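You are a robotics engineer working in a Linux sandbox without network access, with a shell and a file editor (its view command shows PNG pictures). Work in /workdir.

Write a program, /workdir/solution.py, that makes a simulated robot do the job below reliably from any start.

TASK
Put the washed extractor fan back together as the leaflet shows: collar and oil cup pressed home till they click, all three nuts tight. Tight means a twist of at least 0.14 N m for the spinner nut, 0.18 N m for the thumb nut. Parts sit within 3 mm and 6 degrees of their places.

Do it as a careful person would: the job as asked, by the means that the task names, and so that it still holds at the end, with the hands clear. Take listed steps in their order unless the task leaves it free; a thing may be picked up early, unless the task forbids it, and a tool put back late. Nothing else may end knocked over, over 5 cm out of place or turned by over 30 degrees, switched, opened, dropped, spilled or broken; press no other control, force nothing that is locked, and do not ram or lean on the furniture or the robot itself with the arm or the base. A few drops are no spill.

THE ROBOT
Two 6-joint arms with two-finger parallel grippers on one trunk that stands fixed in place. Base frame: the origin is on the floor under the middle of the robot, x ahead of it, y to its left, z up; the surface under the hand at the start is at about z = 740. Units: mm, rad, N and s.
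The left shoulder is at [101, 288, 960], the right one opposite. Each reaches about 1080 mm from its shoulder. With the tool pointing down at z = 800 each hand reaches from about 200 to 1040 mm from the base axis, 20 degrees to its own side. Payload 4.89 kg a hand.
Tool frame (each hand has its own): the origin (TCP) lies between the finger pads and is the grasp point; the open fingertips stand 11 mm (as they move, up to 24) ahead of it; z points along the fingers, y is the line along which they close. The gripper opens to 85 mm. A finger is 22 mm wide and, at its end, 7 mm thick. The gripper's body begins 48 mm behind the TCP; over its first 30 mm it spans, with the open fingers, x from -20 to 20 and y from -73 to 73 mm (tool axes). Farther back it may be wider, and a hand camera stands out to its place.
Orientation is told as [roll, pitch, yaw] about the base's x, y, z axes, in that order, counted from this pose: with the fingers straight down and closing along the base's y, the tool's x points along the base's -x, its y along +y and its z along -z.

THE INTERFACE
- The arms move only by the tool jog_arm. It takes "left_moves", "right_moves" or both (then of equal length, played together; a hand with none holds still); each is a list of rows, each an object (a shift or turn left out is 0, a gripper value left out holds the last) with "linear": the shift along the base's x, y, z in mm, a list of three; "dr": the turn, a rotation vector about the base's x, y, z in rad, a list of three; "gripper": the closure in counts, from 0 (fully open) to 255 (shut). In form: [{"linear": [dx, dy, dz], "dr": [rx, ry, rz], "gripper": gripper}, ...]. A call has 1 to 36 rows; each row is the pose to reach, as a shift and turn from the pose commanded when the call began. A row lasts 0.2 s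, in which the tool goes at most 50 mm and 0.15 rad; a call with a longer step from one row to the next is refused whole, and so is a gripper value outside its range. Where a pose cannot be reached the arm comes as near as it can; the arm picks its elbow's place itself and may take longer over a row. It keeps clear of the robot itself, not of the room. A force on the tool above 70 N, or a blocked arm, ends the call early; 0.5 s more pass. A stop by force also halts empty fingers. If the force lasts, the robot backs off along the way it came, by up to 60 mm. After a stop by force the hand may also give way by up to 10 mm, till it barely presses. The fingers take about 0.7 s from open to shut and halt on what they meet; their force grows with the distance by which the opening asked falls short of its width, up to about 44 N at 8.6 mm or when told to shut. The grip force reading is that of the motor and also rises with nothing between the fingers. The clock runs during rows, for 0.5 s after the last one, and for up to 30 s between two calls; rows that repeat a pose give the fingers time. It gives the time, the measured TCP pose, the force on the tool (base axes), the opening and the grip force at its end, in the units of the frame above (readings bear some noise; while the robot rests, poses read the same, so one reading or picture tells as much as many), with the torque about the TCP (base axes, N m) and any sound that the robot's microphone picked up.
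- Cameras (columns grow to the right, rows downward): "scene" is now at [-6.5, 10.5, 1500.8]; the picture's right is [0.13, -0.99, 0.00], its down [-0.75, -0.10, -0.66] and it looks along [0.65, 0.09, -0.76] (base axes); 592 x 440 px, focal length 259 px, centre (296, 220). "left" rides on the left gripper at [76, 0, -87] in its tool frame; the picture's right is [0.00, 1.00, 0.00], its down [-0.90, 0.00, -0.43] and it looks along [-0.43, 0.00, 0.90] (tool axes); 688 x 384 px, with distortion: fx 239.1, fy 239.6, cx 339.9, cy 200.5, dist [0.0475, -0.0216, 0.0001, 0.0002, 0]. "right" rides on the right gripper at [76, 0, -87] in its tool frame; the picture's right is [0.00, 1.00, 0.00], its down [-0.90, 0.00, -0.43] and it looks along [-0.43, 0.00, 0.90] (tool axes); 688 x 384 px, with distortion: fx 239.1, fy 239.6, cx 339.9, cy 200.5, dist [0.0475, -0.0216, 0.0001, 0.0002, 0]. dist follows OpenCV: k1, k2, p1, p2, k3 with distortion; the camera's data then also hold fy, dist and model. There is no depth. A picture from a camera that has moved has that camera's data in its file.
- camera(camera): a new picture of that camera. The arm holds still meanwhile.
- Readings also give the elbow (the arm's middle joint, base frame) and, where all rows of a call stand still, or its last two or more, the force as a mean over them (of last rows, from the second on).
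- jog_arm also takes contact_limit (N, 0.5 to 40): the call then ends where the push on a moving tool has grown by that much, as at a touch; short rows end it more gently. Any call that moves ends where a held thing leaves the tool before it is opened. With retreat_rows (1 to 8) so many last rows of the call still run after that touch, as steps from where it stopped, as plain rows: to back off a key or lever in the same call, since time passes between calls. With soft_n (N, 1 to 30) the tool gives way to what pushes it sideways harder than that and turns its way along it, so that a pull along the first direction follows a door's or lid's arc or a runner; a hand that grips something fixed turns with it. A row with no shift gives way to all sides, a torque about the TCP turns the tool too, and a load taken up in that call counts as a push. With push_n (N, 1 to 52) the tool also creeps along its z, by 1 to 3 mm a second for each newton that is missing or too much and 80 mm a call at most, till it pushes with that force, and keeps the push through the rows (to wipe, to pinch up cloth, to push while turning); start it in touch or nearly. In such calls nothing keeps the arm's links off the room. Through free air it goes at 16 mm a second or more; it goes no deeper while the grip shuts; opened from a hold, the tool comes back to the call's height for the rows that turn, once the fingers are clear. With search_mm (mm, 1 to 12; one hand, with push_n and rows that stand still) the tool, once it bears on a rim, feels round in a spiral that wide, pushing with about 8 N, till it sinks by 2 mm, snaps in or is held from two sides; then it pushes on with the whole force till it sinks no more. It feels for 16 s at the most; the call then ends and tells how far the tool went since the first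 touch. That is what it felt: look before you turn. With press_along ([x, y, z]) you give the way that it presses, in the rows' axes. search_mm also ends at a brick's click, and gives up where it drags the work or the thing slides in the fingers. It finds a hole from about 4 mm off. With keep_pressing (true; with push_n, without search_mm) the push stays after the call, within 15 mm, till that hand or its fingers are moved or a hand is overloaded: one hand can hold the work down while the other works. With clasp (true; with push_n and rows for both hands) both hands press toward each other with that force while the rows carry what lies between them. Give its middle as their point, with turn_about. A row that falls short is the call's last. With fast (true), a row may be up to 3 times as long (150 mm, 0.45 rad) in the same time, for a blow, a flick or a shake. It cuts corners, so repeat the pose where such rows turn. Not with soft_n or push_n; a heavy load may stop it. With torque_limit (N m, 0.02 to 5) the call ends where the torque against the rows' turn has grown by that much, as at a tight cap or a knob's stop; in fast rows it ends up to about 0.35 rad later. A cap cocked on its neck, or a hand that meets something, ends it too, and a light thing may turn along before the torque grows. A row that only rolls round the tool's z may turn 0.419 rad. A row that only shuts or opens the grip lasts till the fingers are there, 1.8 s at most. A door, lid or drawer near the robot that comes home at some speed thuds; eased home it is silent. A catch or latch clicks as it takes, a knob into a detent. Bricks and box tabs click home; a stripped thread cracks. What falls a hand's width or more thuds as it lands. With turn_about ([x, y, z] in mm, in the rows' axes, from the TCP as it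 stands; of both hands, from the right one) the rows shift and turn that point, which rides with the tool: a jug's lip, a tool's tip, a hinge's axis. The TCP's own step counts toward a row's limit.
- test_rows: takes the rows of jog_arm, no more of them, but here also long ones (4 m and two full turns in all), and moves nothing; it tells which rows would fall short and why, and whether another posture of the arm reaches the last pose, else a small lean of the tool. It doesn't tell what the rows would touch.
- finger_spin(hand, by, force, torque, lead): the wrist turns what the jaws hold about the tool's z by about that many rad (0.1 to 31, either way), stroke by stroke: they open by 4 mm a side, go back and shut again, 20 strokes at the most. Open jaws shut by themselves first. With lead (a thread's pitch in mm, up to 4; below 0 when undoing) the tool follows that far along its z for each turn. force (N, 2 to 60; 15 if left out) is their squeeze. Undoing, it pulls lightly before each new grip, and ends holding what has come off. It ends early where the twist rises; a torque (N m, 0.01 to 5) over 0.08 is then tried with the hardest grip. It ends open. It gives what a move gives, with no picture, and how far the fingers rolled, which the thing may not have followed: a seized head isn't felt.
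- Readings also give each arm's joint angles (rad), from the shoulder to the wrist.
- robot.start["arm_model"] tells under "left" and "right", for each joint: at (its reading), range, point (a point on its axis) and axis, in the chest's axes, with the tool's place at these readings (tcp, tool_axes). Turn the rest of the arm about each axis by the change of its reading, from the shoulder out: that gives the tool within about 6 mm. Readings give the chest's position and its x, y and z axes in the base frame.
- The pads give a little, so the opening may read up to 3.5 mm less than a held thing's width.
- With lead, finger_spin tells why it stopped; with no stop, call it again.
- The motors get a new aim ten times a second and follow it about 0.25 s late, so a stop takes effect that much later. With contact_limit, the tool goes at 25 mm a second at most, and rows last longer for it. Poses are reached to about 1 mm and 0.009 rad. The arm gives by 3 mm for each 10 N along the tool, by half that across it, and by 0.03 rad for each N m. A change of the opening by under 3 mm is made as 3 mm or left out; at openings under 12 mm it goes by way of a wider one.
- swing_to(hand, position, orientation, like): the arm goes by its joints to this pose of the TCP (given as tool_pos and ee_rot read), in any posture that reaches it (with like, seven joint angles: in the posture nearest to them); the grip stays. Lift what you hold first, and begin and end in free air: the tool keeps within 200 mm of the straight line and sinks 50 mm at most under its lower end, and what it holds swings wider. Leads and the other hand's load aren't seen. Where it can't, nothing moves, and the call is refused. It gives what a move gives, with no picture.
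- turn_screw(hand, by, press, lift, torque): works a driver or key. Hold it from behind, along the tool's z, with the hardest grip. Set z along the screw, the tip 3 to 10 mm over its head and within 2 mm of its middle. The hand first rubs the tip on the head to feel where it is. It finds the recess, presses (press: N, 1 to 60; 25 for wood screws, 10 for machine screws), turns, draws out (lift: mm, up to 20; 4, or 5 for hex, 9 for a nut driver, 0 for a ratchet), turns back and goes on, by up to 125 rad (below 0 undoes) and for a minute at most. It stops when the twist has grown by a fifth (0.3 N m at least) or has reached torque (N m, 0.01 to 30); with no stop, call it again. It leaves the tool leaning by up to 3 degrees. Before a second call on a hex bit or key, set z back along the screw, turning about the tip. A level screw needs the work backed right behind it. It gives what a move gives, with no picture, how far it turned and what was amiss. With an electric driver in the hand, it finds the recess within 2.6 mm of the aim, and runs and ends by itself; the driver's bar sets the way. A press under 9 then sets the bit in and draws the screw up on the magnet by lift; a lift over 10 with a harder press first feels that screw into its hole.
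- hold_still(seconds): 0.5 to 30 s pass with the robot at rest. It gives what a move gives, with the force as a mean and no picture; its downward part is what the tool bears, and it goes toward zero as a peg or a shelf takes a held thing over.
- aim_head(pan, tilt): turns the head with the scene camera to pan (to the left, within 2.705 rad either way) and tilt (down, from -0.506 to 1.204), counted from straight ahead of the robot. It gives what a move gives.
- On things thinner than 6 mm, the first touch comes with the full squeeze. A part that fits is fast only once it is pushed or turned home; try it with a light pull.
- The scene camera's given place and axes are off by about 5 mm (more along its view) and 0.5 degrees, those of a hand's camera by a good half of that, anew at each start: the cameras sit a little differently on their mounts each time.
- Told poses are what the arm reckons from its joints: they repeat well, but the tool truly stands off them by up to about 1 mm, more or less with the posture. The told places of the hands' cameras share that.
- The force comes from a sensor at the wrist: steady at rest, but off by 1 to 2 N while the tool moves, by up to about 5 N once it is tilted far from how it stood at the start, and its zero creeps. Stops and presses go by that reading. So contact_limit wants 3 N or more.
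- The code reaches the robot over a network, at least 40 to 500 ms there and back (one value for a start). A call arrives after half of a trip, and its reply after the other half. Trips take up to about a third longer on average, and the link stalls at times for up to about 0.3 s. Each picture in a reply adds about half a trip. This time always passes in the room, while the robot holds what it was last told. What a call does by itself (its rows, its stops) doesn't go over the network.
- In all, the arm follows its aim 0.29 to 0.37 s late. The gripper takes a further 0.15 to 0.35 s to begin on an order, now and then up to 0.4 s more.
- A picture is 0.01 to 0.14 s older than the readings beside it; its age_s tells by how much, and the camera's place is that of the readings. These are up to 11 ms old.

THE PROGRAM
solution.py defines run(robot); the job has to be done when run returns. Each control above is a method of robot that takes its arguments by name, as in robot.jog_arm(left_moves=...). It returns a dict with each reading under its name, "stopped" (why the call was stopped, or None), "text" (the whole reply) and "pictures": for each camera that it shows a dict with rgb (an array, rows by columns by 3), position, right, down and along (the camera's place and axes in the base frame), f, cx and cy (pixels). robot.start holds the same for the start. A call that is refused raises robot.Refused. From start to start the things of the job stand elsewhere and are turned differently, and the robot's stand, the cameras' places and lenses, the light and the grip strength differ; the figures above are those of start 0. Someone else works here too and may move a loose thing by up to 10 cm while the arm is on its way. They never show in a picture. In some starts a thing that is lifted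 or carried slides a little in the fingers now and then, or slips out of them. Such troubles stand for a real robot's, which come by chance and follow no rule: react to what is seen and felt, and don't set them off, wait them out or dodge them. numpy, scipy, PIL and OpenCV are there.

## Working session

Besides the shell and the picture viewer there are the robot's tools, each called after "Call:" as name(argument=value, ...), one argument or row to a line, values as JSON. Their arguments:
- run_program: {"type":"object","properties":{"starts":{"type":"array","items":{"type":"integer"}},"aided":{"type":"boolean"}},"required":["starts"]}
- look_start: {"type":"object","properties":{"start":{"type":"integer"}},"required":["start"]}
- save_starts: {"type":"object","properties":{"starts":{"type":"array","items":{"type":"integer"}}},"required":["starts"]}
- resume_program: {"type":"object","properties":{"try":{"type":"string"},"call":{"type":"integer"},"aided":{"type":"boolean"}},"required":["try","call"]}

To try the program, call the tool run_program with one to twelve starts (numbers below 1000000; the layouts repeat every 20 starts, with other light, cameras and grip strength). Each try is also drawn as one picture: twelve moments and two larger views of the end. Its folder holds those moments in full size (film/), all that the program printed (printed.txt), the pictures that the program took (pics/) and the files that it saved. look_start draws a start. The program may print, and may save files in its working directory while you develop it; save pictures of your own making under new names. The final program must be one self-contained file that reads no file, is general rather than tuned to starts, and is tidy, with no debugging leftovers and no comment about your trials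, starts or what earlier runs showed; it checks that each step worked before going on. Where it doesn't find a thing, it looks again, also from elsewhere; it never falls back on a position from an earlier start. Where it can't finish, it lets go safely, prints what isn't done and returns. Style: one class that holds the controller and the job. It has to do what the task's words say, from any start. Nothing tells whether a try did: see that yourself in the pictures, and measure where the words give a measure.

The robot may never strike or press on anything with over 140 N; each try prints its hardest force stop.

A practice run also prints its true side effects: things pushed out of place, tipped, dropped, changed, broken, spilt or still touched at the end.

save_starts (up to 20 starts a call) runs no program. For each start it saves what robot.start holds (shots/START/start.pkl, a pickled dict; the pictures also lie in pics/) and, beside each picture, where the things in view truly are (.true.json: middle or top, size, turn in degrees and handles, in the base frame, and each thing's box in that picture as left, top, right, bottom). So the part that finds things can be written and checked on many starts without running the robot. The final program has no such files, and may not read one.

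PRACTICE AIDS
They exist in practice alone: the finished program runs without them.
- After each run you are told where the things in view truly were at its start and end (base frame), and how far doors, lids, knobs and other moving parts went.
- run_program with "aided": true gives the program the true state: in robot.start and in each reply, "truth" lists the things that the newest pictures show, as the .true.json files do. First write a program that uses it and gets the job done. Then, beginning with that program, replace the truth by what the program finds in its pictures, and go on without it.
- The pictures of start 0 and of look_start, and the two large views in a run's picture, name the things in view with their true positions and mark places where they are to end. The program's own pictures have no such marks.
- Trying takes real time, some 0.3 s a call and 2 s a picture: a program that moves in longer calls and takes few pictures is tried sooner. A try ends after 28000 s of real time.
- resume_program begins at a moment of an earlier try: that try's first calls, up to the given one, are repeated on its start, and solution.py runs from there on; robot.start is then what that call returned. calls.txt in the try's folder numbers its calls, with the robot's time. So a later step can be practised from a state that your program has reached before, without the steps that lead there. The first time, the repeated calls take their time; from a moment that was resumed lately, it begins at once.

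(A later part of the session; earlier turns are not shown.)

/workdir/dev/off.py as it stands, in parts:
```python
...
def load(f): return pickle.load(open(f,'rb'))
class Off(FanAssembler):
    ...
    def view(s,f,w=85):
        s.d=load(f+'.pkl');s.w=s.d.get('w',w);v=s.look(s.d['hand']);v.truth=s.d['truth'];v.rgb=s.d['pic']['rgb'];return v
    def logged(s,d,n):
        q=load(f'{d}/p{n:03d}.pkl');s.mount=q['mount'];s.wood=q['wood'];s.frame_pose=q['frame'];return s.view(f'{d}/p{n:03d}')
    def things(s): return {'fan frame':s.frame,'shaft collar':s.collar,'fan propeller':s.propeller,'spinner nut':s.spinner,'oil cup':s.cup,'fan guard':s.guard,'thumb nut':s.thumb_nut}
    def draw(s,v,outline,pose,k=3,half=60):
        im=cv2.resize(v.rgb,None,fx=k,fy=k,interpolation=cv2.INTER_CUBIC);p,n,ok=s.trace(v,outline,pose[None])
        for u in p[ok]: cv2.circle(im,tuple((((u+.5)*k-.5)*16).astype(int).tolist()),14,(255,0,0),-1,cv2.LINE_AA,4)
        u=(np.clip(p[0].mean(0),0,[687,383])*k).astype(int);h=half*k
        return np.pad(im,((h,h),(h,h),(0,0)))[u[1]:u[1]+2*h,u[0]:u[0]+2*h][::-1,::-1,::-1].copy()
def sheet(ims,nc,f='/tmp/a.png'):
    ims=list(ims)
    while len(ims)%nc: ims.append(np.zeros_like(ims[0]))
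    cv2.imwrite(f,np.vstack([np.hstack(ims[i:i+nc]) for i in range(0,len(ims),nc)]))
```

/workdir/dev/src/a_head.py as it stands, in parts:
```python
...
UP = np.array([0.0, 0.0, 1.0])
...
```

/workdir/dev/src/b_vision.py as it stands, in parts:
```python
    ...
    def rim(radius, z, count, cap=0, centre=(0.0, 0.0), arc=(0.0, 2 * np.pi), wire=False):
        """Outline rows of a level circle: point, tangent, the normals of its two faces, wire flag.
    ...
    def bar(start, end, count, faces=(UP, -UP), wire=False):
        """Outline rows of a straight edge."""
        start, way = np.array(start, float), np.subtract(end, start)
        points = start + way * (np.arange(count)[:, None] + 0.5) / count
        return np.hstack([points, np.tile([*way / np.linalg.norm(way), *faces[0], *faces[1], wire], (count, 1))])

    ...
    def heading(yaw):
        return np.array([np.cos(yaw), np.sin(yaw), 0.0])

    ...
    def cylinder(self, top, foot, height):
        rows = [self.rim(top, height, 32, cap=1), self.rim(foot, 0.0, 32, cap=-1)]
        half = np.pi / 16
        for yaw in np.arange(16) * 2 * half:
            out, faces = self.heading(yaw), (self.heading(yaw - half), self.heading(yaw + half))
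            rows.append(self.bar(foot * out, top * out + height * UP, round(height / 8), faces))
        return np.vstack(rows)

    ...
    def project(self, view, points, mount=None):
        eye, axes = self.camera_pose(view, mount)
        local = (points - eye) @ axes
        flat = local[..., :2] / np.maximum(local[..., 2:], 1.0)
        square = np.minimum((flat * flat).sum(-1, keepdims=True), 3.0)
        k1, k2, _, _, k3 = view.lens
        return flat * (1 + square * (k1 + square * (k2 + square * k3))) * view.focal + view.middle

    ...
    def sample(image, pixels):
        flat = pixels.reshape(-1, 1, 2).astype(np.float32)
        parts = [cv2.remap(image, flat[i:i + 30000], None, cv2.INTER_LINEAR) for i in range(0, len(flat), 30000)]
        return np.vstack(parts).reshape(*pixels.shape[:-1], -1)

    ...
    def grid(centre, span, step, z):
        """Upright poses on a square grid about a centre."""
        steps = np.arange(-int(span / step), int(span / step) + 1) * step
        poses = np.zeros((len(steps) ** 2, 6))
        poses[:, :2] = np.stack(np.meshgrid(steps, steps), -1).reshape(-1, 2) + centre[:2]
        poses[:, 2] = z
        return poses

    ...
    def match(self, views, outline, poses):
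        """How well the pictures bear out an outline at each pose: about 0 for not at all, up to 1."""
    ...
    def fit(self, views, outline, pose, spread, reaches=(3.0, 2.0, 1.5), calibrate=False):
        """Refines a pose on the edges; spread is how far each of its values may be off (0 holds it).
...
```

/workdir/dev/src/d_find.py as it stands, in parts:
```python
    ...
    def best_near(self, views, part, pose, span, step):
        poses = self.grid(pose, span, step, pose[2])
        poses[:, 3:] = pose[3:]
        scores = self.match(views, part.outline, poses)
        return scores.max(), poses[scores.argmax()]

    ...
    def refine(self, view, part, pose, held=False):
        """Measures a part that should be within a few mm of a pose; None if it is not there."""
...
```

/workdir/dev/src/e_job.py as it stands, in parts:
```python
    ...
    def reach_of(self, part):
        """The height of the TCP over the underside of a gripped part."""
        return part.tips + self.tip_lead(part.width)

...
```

View /tmp/a.png

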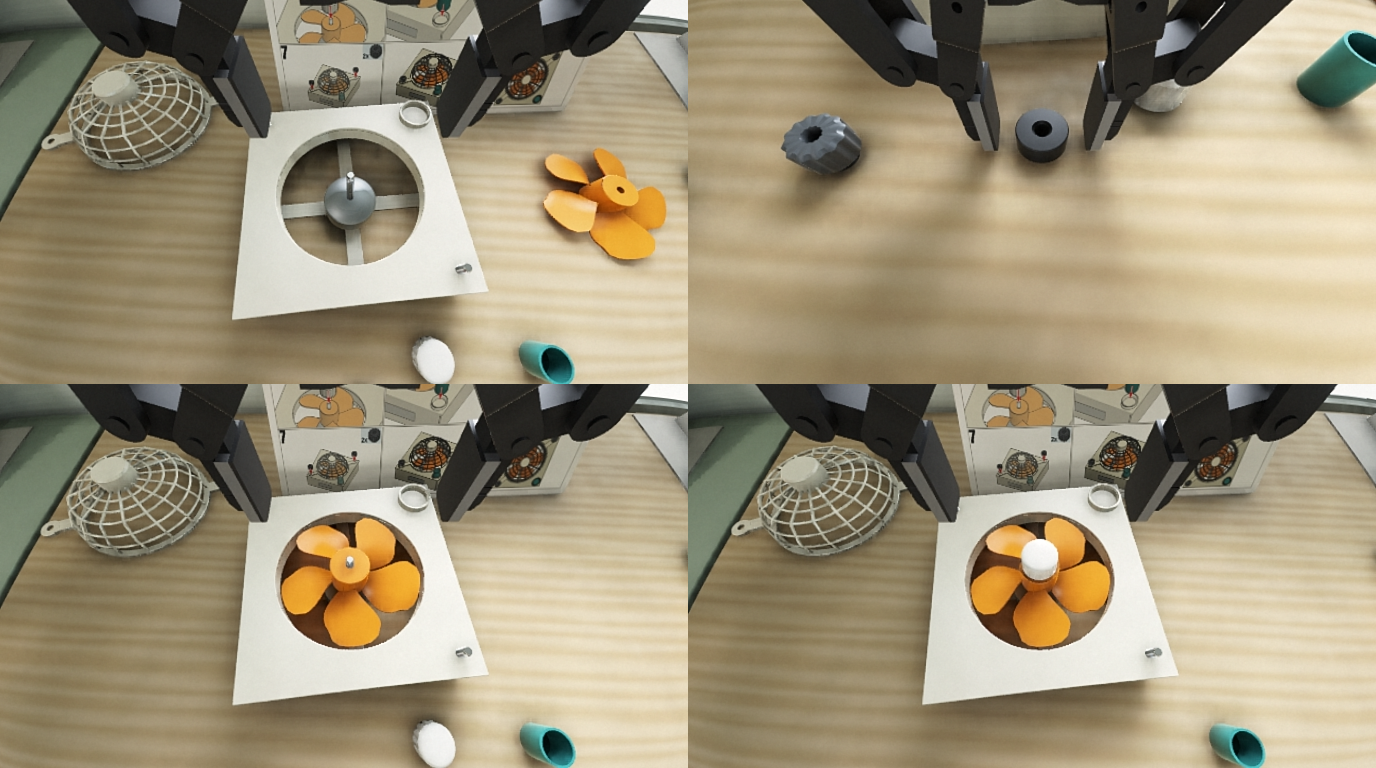

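```bash
cd /workdir/dev && cat > t7.py <<'E'
from off import *
o=Off();d='../runs/015_start1'
N={v.name:k for k,v in o.things().items()}
def test(th,ns,held=True):
    for n in ns:
        v=o.logged(d,n);T=[t for t in v.truth if t['name']==N[th.name]];t=min(T,key=lambda t:np.hypot(*(t['centre'][:2]-v.tcp[:2])))
        p=np.r_[v.tcp-o.reach_of(th)*UP,0,0,np.radians(t['yaw'])*(th is o.guard)]
        if not held: p[2]=740
        r=o.refine(v,th,p)
        print(th.name,n,None if r is None else (((r[:3]-v.tcp)@v.tool), r[:2]-t['centre'][:2], round(r[2]-t['foot_top_z'][0],1),o.match([v],th.outline,r[None])))
test(o.collar,[19]);test(o.propeller,[24,25,26]);test(o.spinner,[31]);test(o.cup,[36,37,38]);test(o.guard,[45,46,47])
for name,outl in (('old',o.thumb_nut.outline),('bore24',np.vstack([o.cylinder(13.3,11.6,19.0),o.rim(4.3,20,32)])),('top',np.vstack([o.rim(13.3,19,32,cap=1),o.rim(4.3,20,24)]))):
    print(name);o.thumb_nut.outline=outl
    test(o.thumb_nut,[51,52,53,60,61,62],False);test(o.thumb_nut,[54,55,56,63,64,65])
E
python t7.py | sed 's/array//g'
```

```text
collar 19 (([ -0.25,  -0.12, -26.5 ]), ([-0.68, -0.72]), np.float64(0.3), ([0.43]))
propeller 24 (([  0.2 ,  -0.07, -42.88]), ([-2.53, -1.77]), np.float64(0.8), ([0.53]))
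propeller 25 (([  0.21,  -0.07, -42.88]), ([-2.52, -1.78]), np.float64(0.8), ([0.53]))
propeller 26 (([  0.45,  -0.05, -42.87]), ([-2.66, -1.65]), np.float64(0.7), ([0.53]))
spinner nut 31 (([ -1.04,  -0.21, -29.06]), ([-1.36, -0.67]), np.float64(1.2), ([0.42]))
oil cup 36 (([  0.14,  -0.33, -37.36]), ([-0.19, -0.3 ]), np.float64(0.1), ([0.56]))
oil cup 37 (([  0.15,  -0.33, -37.36]), ([-0.24, -0.23]), np.float64(0.1), ([0.57]))
oil cup 38 (([  0.2 ,   0.17, -37.36]), ([-0.34,  0.33]), np.float64(0.3), ([0.57]))
guard 45 (([  0.72,  -0.49, -77.85]), ([-0.09, -0.5 ]), np.float64(0.4), ([0.67]))
guard 46 (([  0.91,  -0.47, -77.85]), ([-0.1 , -0.39]), np.float64(1.0), ([0.66]))
guard 47 (([  1.18,  -0.31, -77.85]), ([ 0.19, -0.11]), np.float64(0.8), ([0.65]))
old
thumb nut 51 (([   1.96,   -1.63, -170.2 ]), ([ 0.57, -0.86]), np.float64(0.0), ([0.48]))
thumb nut 52 (([ -0.51,   0.14, -54.59]), ([ 0.01, -0.63]), np.float64(0.0), ([0.48]))
thumb nut 53 (([ -0.4 ,   0.58, -27.57]), ([-0.2 , -0.72]), np.float64(0.0), ([0.45]))
thumb nut 60 (([  -0.34,    0.49, -170.43]), ([ 0.19, -0.17]), np.float64(0.0), ([0.49]))
thumb nut 61 (([ -0.74,   0.43, -54.75]), ([-0.23, -0.15]), np.float64(0.0), ([0.48]))
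thumb nut 62 (([ -0.19,  -0.46, -27.95]), ([-0.36, -0.05]), np.float64(0.0), ([0.47]))
thumb nut 54 (([ -0.43,  -0.46, -27.53]), ([-0.85, -0.76]), np.float64(0.1), ([0.36]))
thumb nut 55 (([ -0.33,  -0.43, -27.53]), ([-0.54, -0.94]), np.float64(0.1), ([0.41]))
thumb nut 56 (([ -0.42,  -0.47, -27.53]), ([-0.44, -0.92]), np.float64(0.0), ([0.39]))
thumb nut 63 None
thumb nut 64 (([  0.94,   0.12, -27.53]), ([0.27, 0.08]), np.float64(0.6), ([0.33]))
thumb nut 65 (([ -6.19,  -0.61, -27.56]), ([-7.04, -0.49]), np.float64(-0.4), ([0.34]))
bore24
thumb nut 51 (([   2.02,   -1.67, -170.2 ]), ([ 0.63, -0.9 ]), np.float64(0.0), ([0.47]))
thumb nut 52 (([ -0.47,   0.16, -54.59]), ([ 0.05, -0.62]), np.float64(0.0), ([0.48]))
thumb nut 53 (([ -0.36,   0.59, -27.57]), ([-0.16, -0.72]), np.float64(0.0), ([0.46]))
thumb nut 60 (([  -0.21,    0.26, -170.43]), ([ 0.33, -0.4 ]), np.float64(0.0), ([0.47]))
thumb nut 61 (([ -0.7 ,   0.44, -54.75]), ([-0.2 , -0.14]), np.float64(0.0), ([0.48]))
thumb nut 62 (([ -0.19,  -0.48, -27.95]), ([-0.36, -0.06]), np.float64(0.0), ([0.43]))
thumb nut 54 (([ -0.26,  -0.36, -27.53]), ([-0.68, -0.67]), np.float64(0.1), ([0.41]))
thumb nut 55 (([ -0.24,  -0.34, -27.53]), ([-0.45, -0.86]), np.float64(0.1), ([0.43]))
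thumb nut 56 (([ -0.26,  -0.36, -27.53]), ([-0.29, -0.81]), np.float64(0.0), ([0.41]))
thumb nut 63 None
thumb nut 64 (([  0.95,   0.13, -27.53]), ([0.28, 0.09]), np.float64(0.6), ([0.31]))
thumb nut 65 (([ -6.06,  -0.68, -27.56]), ([-6.91, -0.56]), np.float64(-0.4), ([0.33]))
top
thumb nut 51 (([   1.32,   -1.22, -170.2 ]), ([-0.07, -0.45]), np.float64(0.0), ([0.42]))
thumb nut 52 (([ -0.51,   0.14, -54.59]), ([ 0.02, -0.63]), np.float64(0.0), ([0.46]))
thumb nut 53 (([ -0.39,   0.57, -27.57]), ([-0.19, -0.73]), np.float64(0.0), ([0.45]))
thumb nut 60 (([  -0.71,    0.7 , -170.43]), ([-0.18,  0.04]), np.float64(0.0), ([0.44]))
thumb nut 61 (([ -0.71,   0.45, -54.75]), ([-0.2 , -0.13]), np.float64(0.0), ([0.47]))
thumb nut 62 (([ -0.2 ,  -0.47, -27.95]), ([-0.37, -0.05]), np.float64(0.0), ([0.35]))
thumb nut 54 (([ -0.26,  -0.37, -27.53]), ([-0.68, -0.67]), np.float64(0.1), ([0.44]))
thumb nut 55 (([ -0.25,  -0.35, -27.53]), ([-0.46, -0.86]), np.float64(0.1), ([0.44]))
thumb nut 56 (([ -0.26,  -0.35, -27.53]), ([-0.28, -0.8 ]), np.float64(0.0), ([0.43]))
thumb nut 63 None
thumb nut 64 None
thumb nut 65 (([ -7.41,   1.08, -27.57]), ([-8.27,  1.2 ]), np.float64(-0.4), ([0.28]))
```

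```bash
cd /workdir/dev && cat > t8.py <<'E'
from off import *
o=Off();d='../runs/015_start1';ims=[]
for n in (53,54,56,63,64,65):
    v=o.logged(d,n);p=np.r_[v.tcp-o.reach_of(o.thumb_nut)*UP,0,0,0]
    ims.append(o.draw(v,o.thumb_nut.outline[:1],p+0,5,48)*0+np.pad(cv2.resize(v.rgb[int(u[1])-48:int(u[1])+48,int(u[0])-48:int(u[0])+48],None,fx=5,fy=5,interpolation=cv2.INTER_CUBIC),0)[::-1,::-1,::-1] if (u:=o.project(v,p[:3]+[0,0,12])) is not None else 0)
sheet(ims,3)
E
python t8.py
```

```text
(no output)
```

View /tmp/a.png

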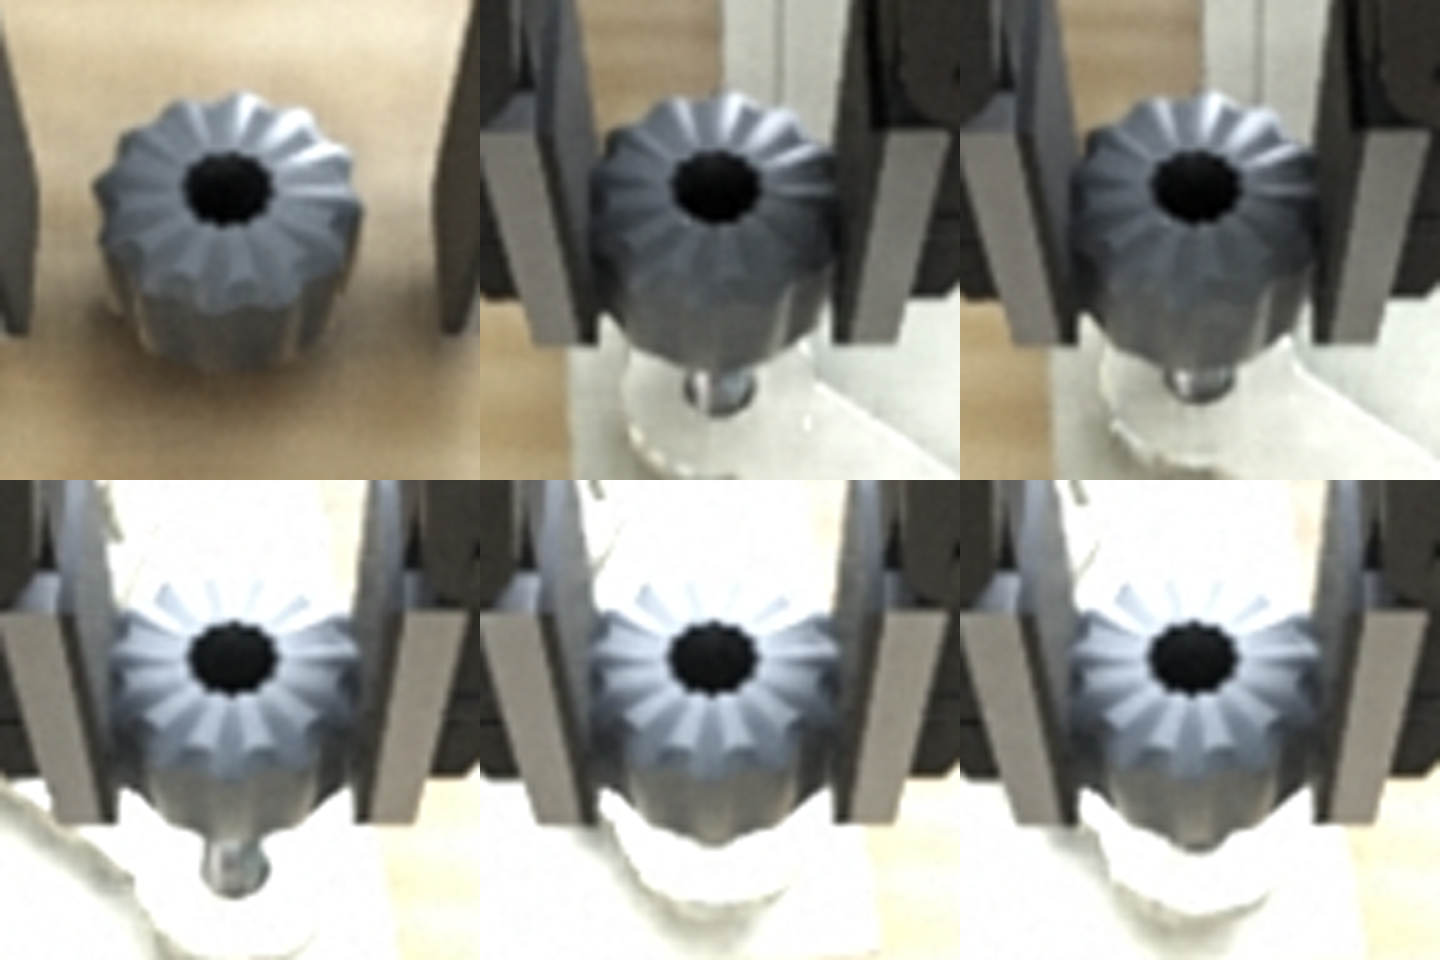

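```bash
cd /workdir/dev && cat > t9.py <<'E'
from off import *
o=Off();d='../runs/015_start1'
bore=o.rim(4.3,20,24)
for n in (53,54,55,56,62,63,64,65):
    v=o.logged(d,n);T=[t for t in v.truth if t['name']=='thumb nut'];t=min(T,key=lambda t:np.hypot(*(t['centre'][:2]-v.tcp[:2])))
    p=np.r_[v.tcp-o.reach_of(o.thumb_nut)*UP,0,0,0];G=o.grid(p,6,.6,p[2]);m=o.match([v],bore,G);r=o.fit([v],bore,G[m.argmax()],[3,3,0,0,0,0])
    print(n,m.max().round(2),(r[:3]-v.tcp)@v.tool,r[:2]-t['centre'][:2])
for n in (14,15,16,17,18,51,52,53,60,61,62):
    v=o.logged(d,n);p=np.r_[v.tcp[:2],740,0,0,0]
    print(n,v.tcp,[np.round(o.best_near([v],th,p,9,.6)[0],2) for th in (o.collar,o.thumb_nut)])
import os
for d in sorted(glob.glob('../runs/011_*')):
    for f in sorted(glob.glob(d+'/*open0.pkl')+glob.glob(d+'/*open25.pkl')):
        o=Off();o.wood={'left':0,'right':0};v=o.view(f[:-4],46)
        t=min(v.truth,key=lambda t:np.hypot(*(t['centre'][:2]-v.tcp[:2])))
        if t['name'] in('thumb nut','shaft collar'):
            p=np.r_[t['centre'][:2],740,0,0,0];print(f[8:],t['name'],v.tcp[2].round(),np.array([o.best_near([v],th,p,9,.6)[0] for th in (o.collar,o.thumb_nut)]))
E
python t9.py | sed 's/np.float64//g'
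```

```text
53 0.43 [ -0.36   0.59 -27.53] [-0.16 -0.72]
54 0.44 [ -0.2   -0.34 -27.53] [-0.62 -0.64]
55 0.44 [ -0.19  -0.31 -27.53] [-0.4  -0.82]
56 0.42 [ -0.2   -0.32 -27.53] [-0.22 -0.77]
62 0.38 [  6.11  -5.67 -27.49] [ 5.95 -5.24]
63 0.35 [  0.79   0.14 -27.54] [-0.48  0.2 ]
64 0.36 [  0.95   0.14 -27.53] [0.28 0.1 ]
65 0.36 [  0.96  -0.04 -27.53] [0.11 0.1 ]
14 [448.76 -23.36 766.64] [(0.58), (0.56)]
15 [642.68 -14.91 860.19] [(0.23), (0.23)]
16 [641.7  -16.03 860.03] [(0.24), (0.21)]
17 [642.5  -15.24 859.72] [(0.24), (0.23)]
18 [642.54 -15.33 859.86] [(0.23), (0.22)]
51 [405.41 167.51 910.19] [(0.51), (0.5)]
52 [407.25 164.87 794.59] [(0.46), (0.48)]
53 [407.32 164.77 767.57] [(0.41), (0.47)]
60 [440.25  82.9  910.43] [(0.53), (0.5)]
61 [440.54  82.53 794.75] [(0.45), (0.48)]
62 [439.84  83.24 767.95] [(0.41), (0.47)]
011_start10/0_0open0.pkl shaft collar 765.0 [0.67 0.58]
011_start10/0_0open25.pkl shaft collar 790.0 [0.73 0.62]
011_start10/5_0open0.pkl thumb nut 766.0 [0.48 0.49]
011_start10/5_0open25.pkl thumb nut 791.0 [0.56 0.52]
011_start10/6_0open0.pkl thumb nut 767.0 [0.39 0.48]
011_start10/6_0open25.pkl thumb nut 792.0 [0.49 0.5 ]
011_start2/0_0open0.pkl shaft collar 766.0 [0.7  0.64]
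011_start2/0_0open25.pkl shaft collar 790.0 [0.71 0.65]
011_start2/5_0open0.pkl thumb nut 767.0 [0.45 0.49]
011_start2/5_0open25.pkl thumb nut 792.0 [0.41 0.49]
011_start2/6_0open0.pkl thumb nut 768.0 [0.39 0.46]
011_start2/6_0open25.pkl thumb nut 793.0 [0.47 0.48]
011_start4/0_0open0.pkl shaft collar 765.0 [0.72 0.58]
011_start4/0_0open25.pkl shaft collar 789.0 [0.74 0.63]
011_start4/5_0open0.pkl thumb nut 767.0 [0.44 0.48]
011_start4/5_0open25.pkl thumb nut 792.0 [0.53 0.51]
011_start4/6_0open0.pkl thumb nut 767.0 [0.45 0.51]
011_start4/6_0open25.pkl thumb nut 792.0 [0.5  0.49]
011_start5/0_0open0.pkl shaft collar 765.0 [0.66 0.55]
011_start5/0_0open25.pkl shaft collar 791.0 [0.69 0.6 ]
011_start5/5_0open0.pkl thumb nut 768.0 [0.44 0.49]
011_start5/5_0open25.pkl thumb nut 792.0 [0.47 0.48]
011_start5/6_0open0.pkl thumb nut 767.0 [0.48 0.5 ]
011_start5/6_0open25.pkl thumb nut 792.0 [0.49 0.51]
011_start6/0_0open0.pkl shaft collar 765.0 [0.72 0.59]
011_start6/0_0open25.pkl shaft collar 790.0 [0.73 0.62]
011_start6/5_0open0.pkl thumb nut 768.0 [0.47 0.54]
011_start6/5_0open25.pkl thumb nut 793.0 [0.56 0.54]
011_start6/6_0open0.pkl thumb nut 768.0 [0.42 0.5 ]
011_start6/6_0open25.pkl thumb nut 792.0 [0.55 0.54]
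011_start8/0_0open0.pkl shaft collar 765.0 [0.74 0.67]
011_start8/0_0open25.pkl shaft collar 790.0 [0.73 0.63]
011_start8/5_0open0.pkl thumb nut 767.0 [0.48 0.51]
011_start8/5_0open25.pkl thumb nut 793.0 [0.53 0.51]
011_start8/6_0open0.pkl thumb nut 767.0 [0.48 0.51]
011_start8/6_0open25.pkl thumb nut 793.0 [0.51 0.52]
011_start9/0_0open0.pkl shaft collar 765.0 [0.67 0.57]
011_start9/0_0open25.pkl shaft collar 790.0 [0.69 0.62]
011_start9/5_0open0.pkl thumb nut 768.0 [0.43 0.44]
011_start9/5_0open25.pkl thumb nut 793.0 [0.45 0.51]
011_start9/6_0open0.pkl thumb nut 767.0 [0.4  0.46]
011_start9/6_0open25.pkl thumb nut 792.0 [0.45 0.49]
```

```bash
cd /workdir/dev && cat > t10.py <<'E'
from off import *
def bore(s,views,pose,heights,span=8):
    poses=np.vstack([s.grid(pose,span,.4,pose[2]+h) for h in heights])
    c=0
    for v in views:
        i,o_=(s.sample(v.smooth,s.project(v,poses[:,None,:3]+s.rim(r,0,16)[:,:3])).mean((1,2)) for r in (3.4,5.8))
        c=c+(o_-i)/len(views)
    return c.max(),poses[c.argmax()]
o=Off();d='../runs/015_start1'
def tr(v,p): return min([t for t in v.truth if t['name'] in('thumb nut','shaft collar')],key=lambda t:np.hypot(*(t['centre'][:2]-p[:2])))
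for n,th in ((15,o.collar),(19,o.collar),(54,o.thumb_nut),(56,o.thumb_nut),(63,o.thumb_nut),(64,o.thumb_nut),(65,o.thumb_nut)):
    v=o.logged(d,n);t=tr(v,v.tcp)
    p=np.r_[v.tcp-o.reach_of(th)*UP,0,0,0];c,r=bore(o,[v],p,[th.height])
    print(n,c.round(2),(r[:3]-v.tcp)@v.tool,r[:2]-t['centre'][:2])
for ns in ((12,13,14),(51,52,53),(60,61,62)):
    V=[o.logged(d,n) for n in ns];t=tr(V[-1],V[-1].tcp);p=np.r_[V[-1].tcp[:2],740,0,0,0]
    for vs in (V,V[:2],V[1:]):
        c,r=bore(o,vs,p,np.arange(8,25));print(t['name'],c.round(2),r[2],r[:2]-t['centre'][:2])
CAL=load('cal.pk')
for d in CAL:
    o=Off();o.mount,o.wood,o.frame_pose=CAL[d];print(d[-7:],end=' ')
    for th,f in ((o.collar,'collar0'),(o.thumb_nut,'thumb0'),(o.thumb_nut,'thumb1')):
        v=o.view(f'{d}/{f}',55);t=tr(v,v.tcp);c,r=bore(o,[v],np.r_[v.tcp[:2],740,0,0,0],[th.height]);print(f,c.round(2),r[:2]-t['centre'][:2],end=' ')
    print()
for d in sorted(glob.glob('../runs/011_*')):
    print(d[8:],end=' ')
    for k in (0,5,6):
        o=Off();o.wood={'left':0,'right':0};V=[o.view(f'{d}/{k}_0open{h}',46) for h in (0,25,50)];t=tr(V[0],V[0].tcp)
        c,r=bore(o,V,np.r_[t['centre'][:2],740,0,0,0],np.arange(8,25));print(t['name'][:5],c.round(2),r[2],end=' | ')
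    print()
E
python t10.py | sed 's/np.float64//g'
```

```text
15 1.32 [  0.42  -0.36 -14.5 ] [ 0.08 -0.31]
19 1.35 [  0.43  -0.36 -14.5 ] [ 0.03 -0.92]
54 1.51 [-0.01 -0.41 -7.53] [-0.44 -0.75]
56 1.52 [-0.   -0.41 -7.53] [-0.04 -0.89]
63 1.69 [ 0.77  0.03 -7.54] [-0.57  0.19]
64 1.67 [ 0.84  0.03 -7.53] [0.27 0.09]
65 1.71 [ 0.84 -0.03 -7.53] [0.08 0.03]
shaft collar 1.22 752.0 [-0.44 -0.76]
shaft collar 1.05 752.0 [-0.44 -0.76]
shaft collar 1.5 754.0 [-2.04 -0.76]
thumb nut 1.29 758.0 [ 1.12 -0.83]
thumb nut 1.15 758.0 [ 1.12 -0.43]
thumb nut 1.47 757.0 [ 1.92 -0.83]
thumb nut 1.41 758.0 [ 1.04 -0.16]
thumb nut 1.23 758.0 [ 1.04 -0.16]
thumb nut 1.64 757.0 [ 1.84 -0.16]
start11 collar0 0.85 [-0.21 -0.41] thumb0 1.22 [ 1.   -0.29] thumb1 1.02 [ 0.53 -0.96] 
start13 collar0 0.93 [-0.29 -0.1 ] thumb0 1.08 [ 0.1  -0.36] thumb1 1.09 [-0.49 -0.13] 
start14 collar0 0.83 [0.09 1.57] thumb0 1.07 [0.36 1.4 ] thumb1 1.06 [0.68 1.5 ] 
start17 collar0 1.07 [-1.12  0.06] thumb0 1.06 [-0.32 -0.66] thumb1 1.11 [-0.29 -0.55] 
start18 collar0 0.74 [ 1.87 -0.  ] thumb0 1.09 [0.34 0.5 ] thumb1 1.17 [0.95 0.22] 
start19 collar0 0.87 [-1.25 -1.95] thumb0 1.13 [ 1.41 -0.27] thumb1 1.19 [-1.06 -1.34] 
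_start2 collar0 0.71 [ 1.49 -1.07] thumb0 1.09 [ 0.21 -0.45] thumb1 1.22 [-0.21  0.36] 
_start5 collar0 0.63 [-1.    0.67] thumb0 1.05 [0.21 0.29] thumb1 1.05 [0.43 0.68] 
_start8 collar0 0.96 [-0.02 -1.59] thumb0 1.06 [-0.14 -0.79] thumb1 1.14 [ 0.11 -0.24] 
011_start10 shaft 0.86 750.0 | thumb 1.02 756.0 | thumb 1.38 758.0 | 
011_start2 shaft 0.75 752.0 | thumb 1.24 758.0 | thumb 1.51 759.0 | 
011_start4 shaft 0.73 754.0 | thumb 1.3 756.0 | thumb 1.41 757.0 | 
011_start5 shaft 0.83 751.0 | thumb 1.2 761.0 | thumb 1.23 758.0 | 
011_start6 shaft 1.25 752.0 | thumb 1.29 753.0 | thumb 1.33 757.0 | 
011_start8 shaft 1.32 752.0 | thumb 1.21 757.0 | thumb 1.31 758.0 | 
011_start9 shaft 0.98 754.0 | thumb 1.2 763.0 | thumb 1.06 764.0 | 
```

```bash
cd /workdir/dev && cat > t11.py <<'E'
from off import *
exec(open('t10.py').read().split("o=Off();d=")[0])
def tr(v,p): return min([t for t in v.truth if t['name'] in('thumb nut','shaft collar')],key=lambda t:np.hypot(*(t['centre'][:2]-p[:2])))
o=Off();fl=np.vstack([o.bar(7*o.heading(a),11*o.heading(a),2) for a in np.arange(40)*np.pi/20])
def sc(o,v):
    t=tr(v,v.tcp);p=np.r_[t['centre'][:2],740,0,0,0];r=[]
    for h in (12,19):
        c,q=bore(o,[v],p,[h],10);r.append(o.match([v],fl,q[None])[0])
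    return t['name'][:2]+str(np.array(r))
d='../runs/015_start1'
print([sc(o,o.logged(d,n)) for n in (12,13,14,51,52,53,60,61,62)])
CAL=load('cal.pk')
for d in CAL:
    o=Off();o.mount,o.wood,o.frame_pose=CAL[d];print(d[-7:],[sc(o,o.view(f'{d}/{f}',55)) for f in ('collar0','thumb0','thumb1')])
for d in sorted(glob.glob('../runs/011_*')):
    o=Off();o.wood={'left':0,'right':0}
    print(d[8:],[sc(o,o.view(f'{d}/{k}_0open{h}',46)) for h in (0,25) for k in (0,5,6)])
E
python t11.py | sed 's/np.float64//g'
```

```text
['sh[ 0. -0.]', 'sh[0.07 0.07]', 'sh[0.09 0.09]', 'th[0.05 0.05]', 'th[0.39 0.38]', 'th[0.45 0.42]', 'th[0.09 0.09]', 'th[0.46 0.44]', 'th[0.53 0.5 ]']
start11 ['sh[0.07 0.06]', 'th[0.26 0.25]', 'th[0.18 0.19]']
start13 ['sh[0.07 0.07]', 'th[0.13 0.12]', 'th[0.14 0.14]']
start14 ['sh[0.09 0.09]', 'th[0.17 0.17]', 'th[0.16 0.17]']
start17 ['sh[0.05 0.04]', 'th[0.16 0.17]', 'th[0.2 0.2]']
start18 ['sh[-0.03 -0.05]', 'th[0.15 0.15]', 'th[0.12 0.12]']
start19 ['sh[0.03 0.02]', 'th[0.19 0.18]', 'th[0.18 0.19]']
_start2 ['sh[0.09 0.08]', 'th[0.13 0.14]', 'th[0.19 0.18]']
_start5 ['sh[0.08 0.07]', 'th[0.16 0.16]', 'th[0.13 0.13]']
_start8 ['sh[0.02 0.02]', 'th[0.23 0.22]', 'th[0.23 0.23]']
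011_start10 ['sh[0.1 0.1]', 'th[0.22 0.2 ]', 'th[0.4  0.34]', 'sh[0.11 0.1 ]', 'th[0.21 0.2 ]', 'th[0.34 0.29]']
011_start2 ['sh[0.19 0.16]', 'th[0.28 0.25]', 'th[0.42 0.38]', 'sh[0.15 0.16]', 'th[0.21 0.19]', 'th[0.32 0.31]']
011_start4 ['sh[0.07 0.11]', 'th[0.25 0.21]', 'th[0.37 0.31]', 'sh[0.08 0.1 ]', 'th[0.22 0.2 ]', 'th[0.34 0.31]']
011_start5 ['sh[0.12 0.11]', 'th[0.31 0.31]', 'th[0.23 0.22]', 'sh[0.11 0.13]', 'th[0.22 0.22]', 'th[0.2  0.19]']
011_start6 ['sh[0.05 0.05]', 'th[0.32 0.27]', 'th[0.39 0.36]', 'sh[0.04 0.03]', 'th[0.29 0.25]', 'th[0.35 0.32]']
011_start8 ['sh[0.05 0.04]', 'th[0.32 0.3 ]', 'th[0.36 0.34]', 'sh[0.04 0.04]', 'th[0.35 0.35]', 'th[0.38 0.36]']
011_start9 ['sh[0.08 0.07]', 'th[0.39 0.38]', 'th[0.12 0.12]', 'sh[0.09 0.09]', 'th[0.4  0.43]', 'th[0.23 0.22]']
```

```bash
cd /workdir/dev && cat > t12.py <<'E'
from off import *
exec(open('t10.py').read().split("o=Off();d=")[0])
def tr(v,p): return min([t for t in v.truth if t['name'] in('thumb nut','shaft collar')],key=lambda t:np.hypot(*(t['centre'][:2]-p[:2])))
def spec(o,v,h):
    t=tr(v,v.tcp);p=np.r_[t['centre'][:2],740,0,0,0]
    c,q=bore(o,[v],p,[h],10)
    ring=sum(o.sample(v.smooth,o.project(v,q[:3]+o.rim(r,0,96)[:,:3])).mean(1) for r in (7,8,9,10))/4
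    return t['name'][:2],np.abs(np.fft.rfft(ring))/48
o=Off();d='../runs/015_start1'
for n in (14,53,62,65): print(spec(o,o.logged(d,n),19)[1][8:30]*100)
def sc(o,v):
    n,s=spec(o,v,12);n,s2=spec(o,v,19);return '%s %.1f/%.1f'%(n,100*s[K],100*s2[K])
K=int(sys.argv[1])
print([sc(o,o.logged(d,n)) for n in (12,13,14,51,52,53,60,61,62)])
CAL=load('cal.pk')
for d in CAL:
    o=Off();o.mount,o.wood,o.frame_pose=CAL[d];print(d[-7:],[sc(o,o.view(f'{d}/{f}',55)) for f in ('collar0','thumb0','thumb1')])
for d in sorted(glob.glob('../runs/011_*')):
    o=Off();o.wood={'left':0,'right':0}
    print(d[8:],[sc(o,o.view(f'{d}/{k}_0open{h}',46)) for h in (0,25) for k in (0,5,6)])
E
python t12.py 14 | sed 's/np.float64//g'
```

```text
[0.23 0.15 0.12 0.12 0.16 0.06 0.03 0.1  0.03 0.02 0.   0.03 0.03 0.02 0.04 0.04 0.01 0.04 0.03 0.01 0.04 0.02]
[0.32 0.25 0.52 2.77 2.09 7.91 3.78 0.96 0.16 0.14 0.09 0.05 0.1  0.3  0.64 1.   0.16 0.52 0.4  0.1  0.06 0.04]
[0.29 0.19 0.34 3.19 0.26 8.76 3.21 0.62 0.22 0.35 0.16 0.14 0.06 0.27 0.56 1.01 0.06 0.53 0.26 0.03 0.11 0.09]
[1.25 0.76 0.74 0.49 0.33 0.31 0.28 0.21 0.1  0.12 0.05 0.03 0.04 0.02 0.02 0.   0.01 0.   0.01 0.   0.01 0.01]
['sh 0.1/0.1', 'sh 0.1/0.1', 'sh 0.0/0.0', 'th 0.4/0.4', 'th 2.5/1.5', 'th 2.5/3.8', 'th 0.3/0.4', 'th 1.9/2.7', 'th 2.0/3.2']
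start11 ['sh 0.1/0.1', 'th 0.9/1.2', 'th 1.0/1.3']
start13 ['sh 0.1/0.2', 'th 0.9/0.9', 'th 0.7/0.9']
start14 ['sh 0.2/0.2', 'th 0.6/0.8', 'th 0.7/0.6']
start17 ['sh 0.1/0.1', 'th 0.8/1.1', 'th 0.9/0.9']
start18 ['sh 0.1/0.1', 'th 0.6/0.9', 'th 0.5/0.7']
start19 ['sh 0.2/0.1', 'th 1.0/1.2', 'th 0.3/0.5']
_start2 ['sh 0.2/0.2', 'th 0.7/0.9', 'th 0.6/1.0']
_start5 ['sh 0.3/0.3', 'th 0.7/0.6', 'th 0.8/0.9']
_start8 ['sh 0.1/0.1', 'th 0.5/0.5', 'th 0.4/0.4']
011_start10 ['sh 0.2/0.1', 'th 0.7/0.9', 'th 2.8/3.4', 'sh 0.1/0.0', 'th 0.8/0.7', 'th 2.0/2.4']
011_start2 ['sh 0.8/0.5', 'th 1.8/2.3', 'th 3.3/3.8', 'sh 0.5/0.3', 'th 1.6/1.9', 'th 2.2/2.4']
011_start4 ['sh 0.1/0.2', 'th 0.8/1.3', 'th 1.7/2.7', 'sh 0.0/0.1', 'th 1.3/1.3', 'th 1.6/1.7']
011_start5 ['sh 0.3/0.4', 'th 1.4/1.2', 'th 1.3/1.4', 'sh 0.1/0.1', 'th 1.3/1.4', 'th 1.2/1.2']
011_start6 ['sh 0.1/0.1', 'th 1.9/2.4', 'th 0.7/0.6', 'sh 0.0/0.0', 'th 0.8/1.1', 'th 1.1/1.1']
011_start8 ['sh 0.0/0.1', 'th 0.4/0.7', 'th 1.3/1.3', 'sh 0.1/0.1', 'th 0.6/0.6', 'th 0.9/0.9']
011_start9 ['sh 0.3/0.2', 'th 1.1/0.8', 'th 0.6/0.6', 'sh 0.1/0.0', 'th 0.8/1.4', 'th 1.2/1.0']
```

```bash
cd /workdir/dev && python t12.py 13 | tail -17 | sed 's/np.float64//g'
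```

```text
['sh 0.0/0.1', 'sh 0.1/0.1', 'sh 0.1/0.1', 'th 1.2/1.3', 'th 5.4/6.3', 'th 7.2/7.9', 'th 1.4/1.5', 'th 5.9/6.5', 'th 7.8/8.8']
start11 ['sh 0.1/0.1', 'th 2.0/2.0', 'th 1.3/1.3']
start13 ['sh 0.2/0.1', 'th 0.4/0.7', 'th 0.4/0.4']
start14 ['sh 0.1/0.1', 'th 1.2/1.3', 'th 0.9/1.3']
start17 ['sh 0.0/0.1', 'th 1.2/1.1', 'th 1.4/1.7']
start18 ['sh 0.1/0.1', 'th 1.1/1.1', 'th 0.8/0.8']
start19 ['sh 0.0/0.0', 'th 1.1/1.1', 'th 1.4/1.4']
_start2 ['sh 0.3/0.3', 'th 0.5/0.4', 'th 1.8/1.9']
_start5 ['sh 0.1/0.1', 'th 1.1/1.4', 'th 0.6/0.7']
_start8 ['sh 0.0/0.0', 'th 1.9/2.1', 'th 1.9/2.1']
011_start10 ['sh 0.2/0.1', 'th 2.2/2.7', 'th 5.9/7.1', 'sh 0.1/0.1', 'th 1.9/2.1', 'th 4.1/4.8']
011_start2 ['sh 0.4/0.6', 'th 2.9/3.8', 'th 6.3/7.8', 'sh 0.3/0.3', 'th 1.8/2.2', 'th 3.6/4.8']
011_start4 ['sh 0.3/0.3', 'th 2.4/2.6', 'th 4.4/4.5', 'sh 0.2/0.3', 'th 1.1/1.6', 'th 2.7/3.2']
011_start5 ['sh 0.5/0.5', 'th 2.7/3.6', 'th 2.3/2.8', 'sh 0.1/0.2', 'th 1.7/2.0', 'th 1.7/2.2']
011_start6 ['sh 0.1/0.1', 'th 3.7/4.1', 'th 4.9/5.7', 'sh 0.1/0.2', 'th 2.8/3.0', 'th 3.5/3.9']
011_start8 ['sh 0.1/0.1', 'th 3.7/4.3', 'th 4.5/5.3', 'sh 0.2/0.2', 'th 3.6/4.3', 'th 4.0/4.5']
011_start9 ['sh 0.2/0.2', 'th 4.0/5.1', 'th 0.8/0.8', 'sh 0.3/0.3', 'th 3.9/4.1', 'th 1.1/1.4']
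```

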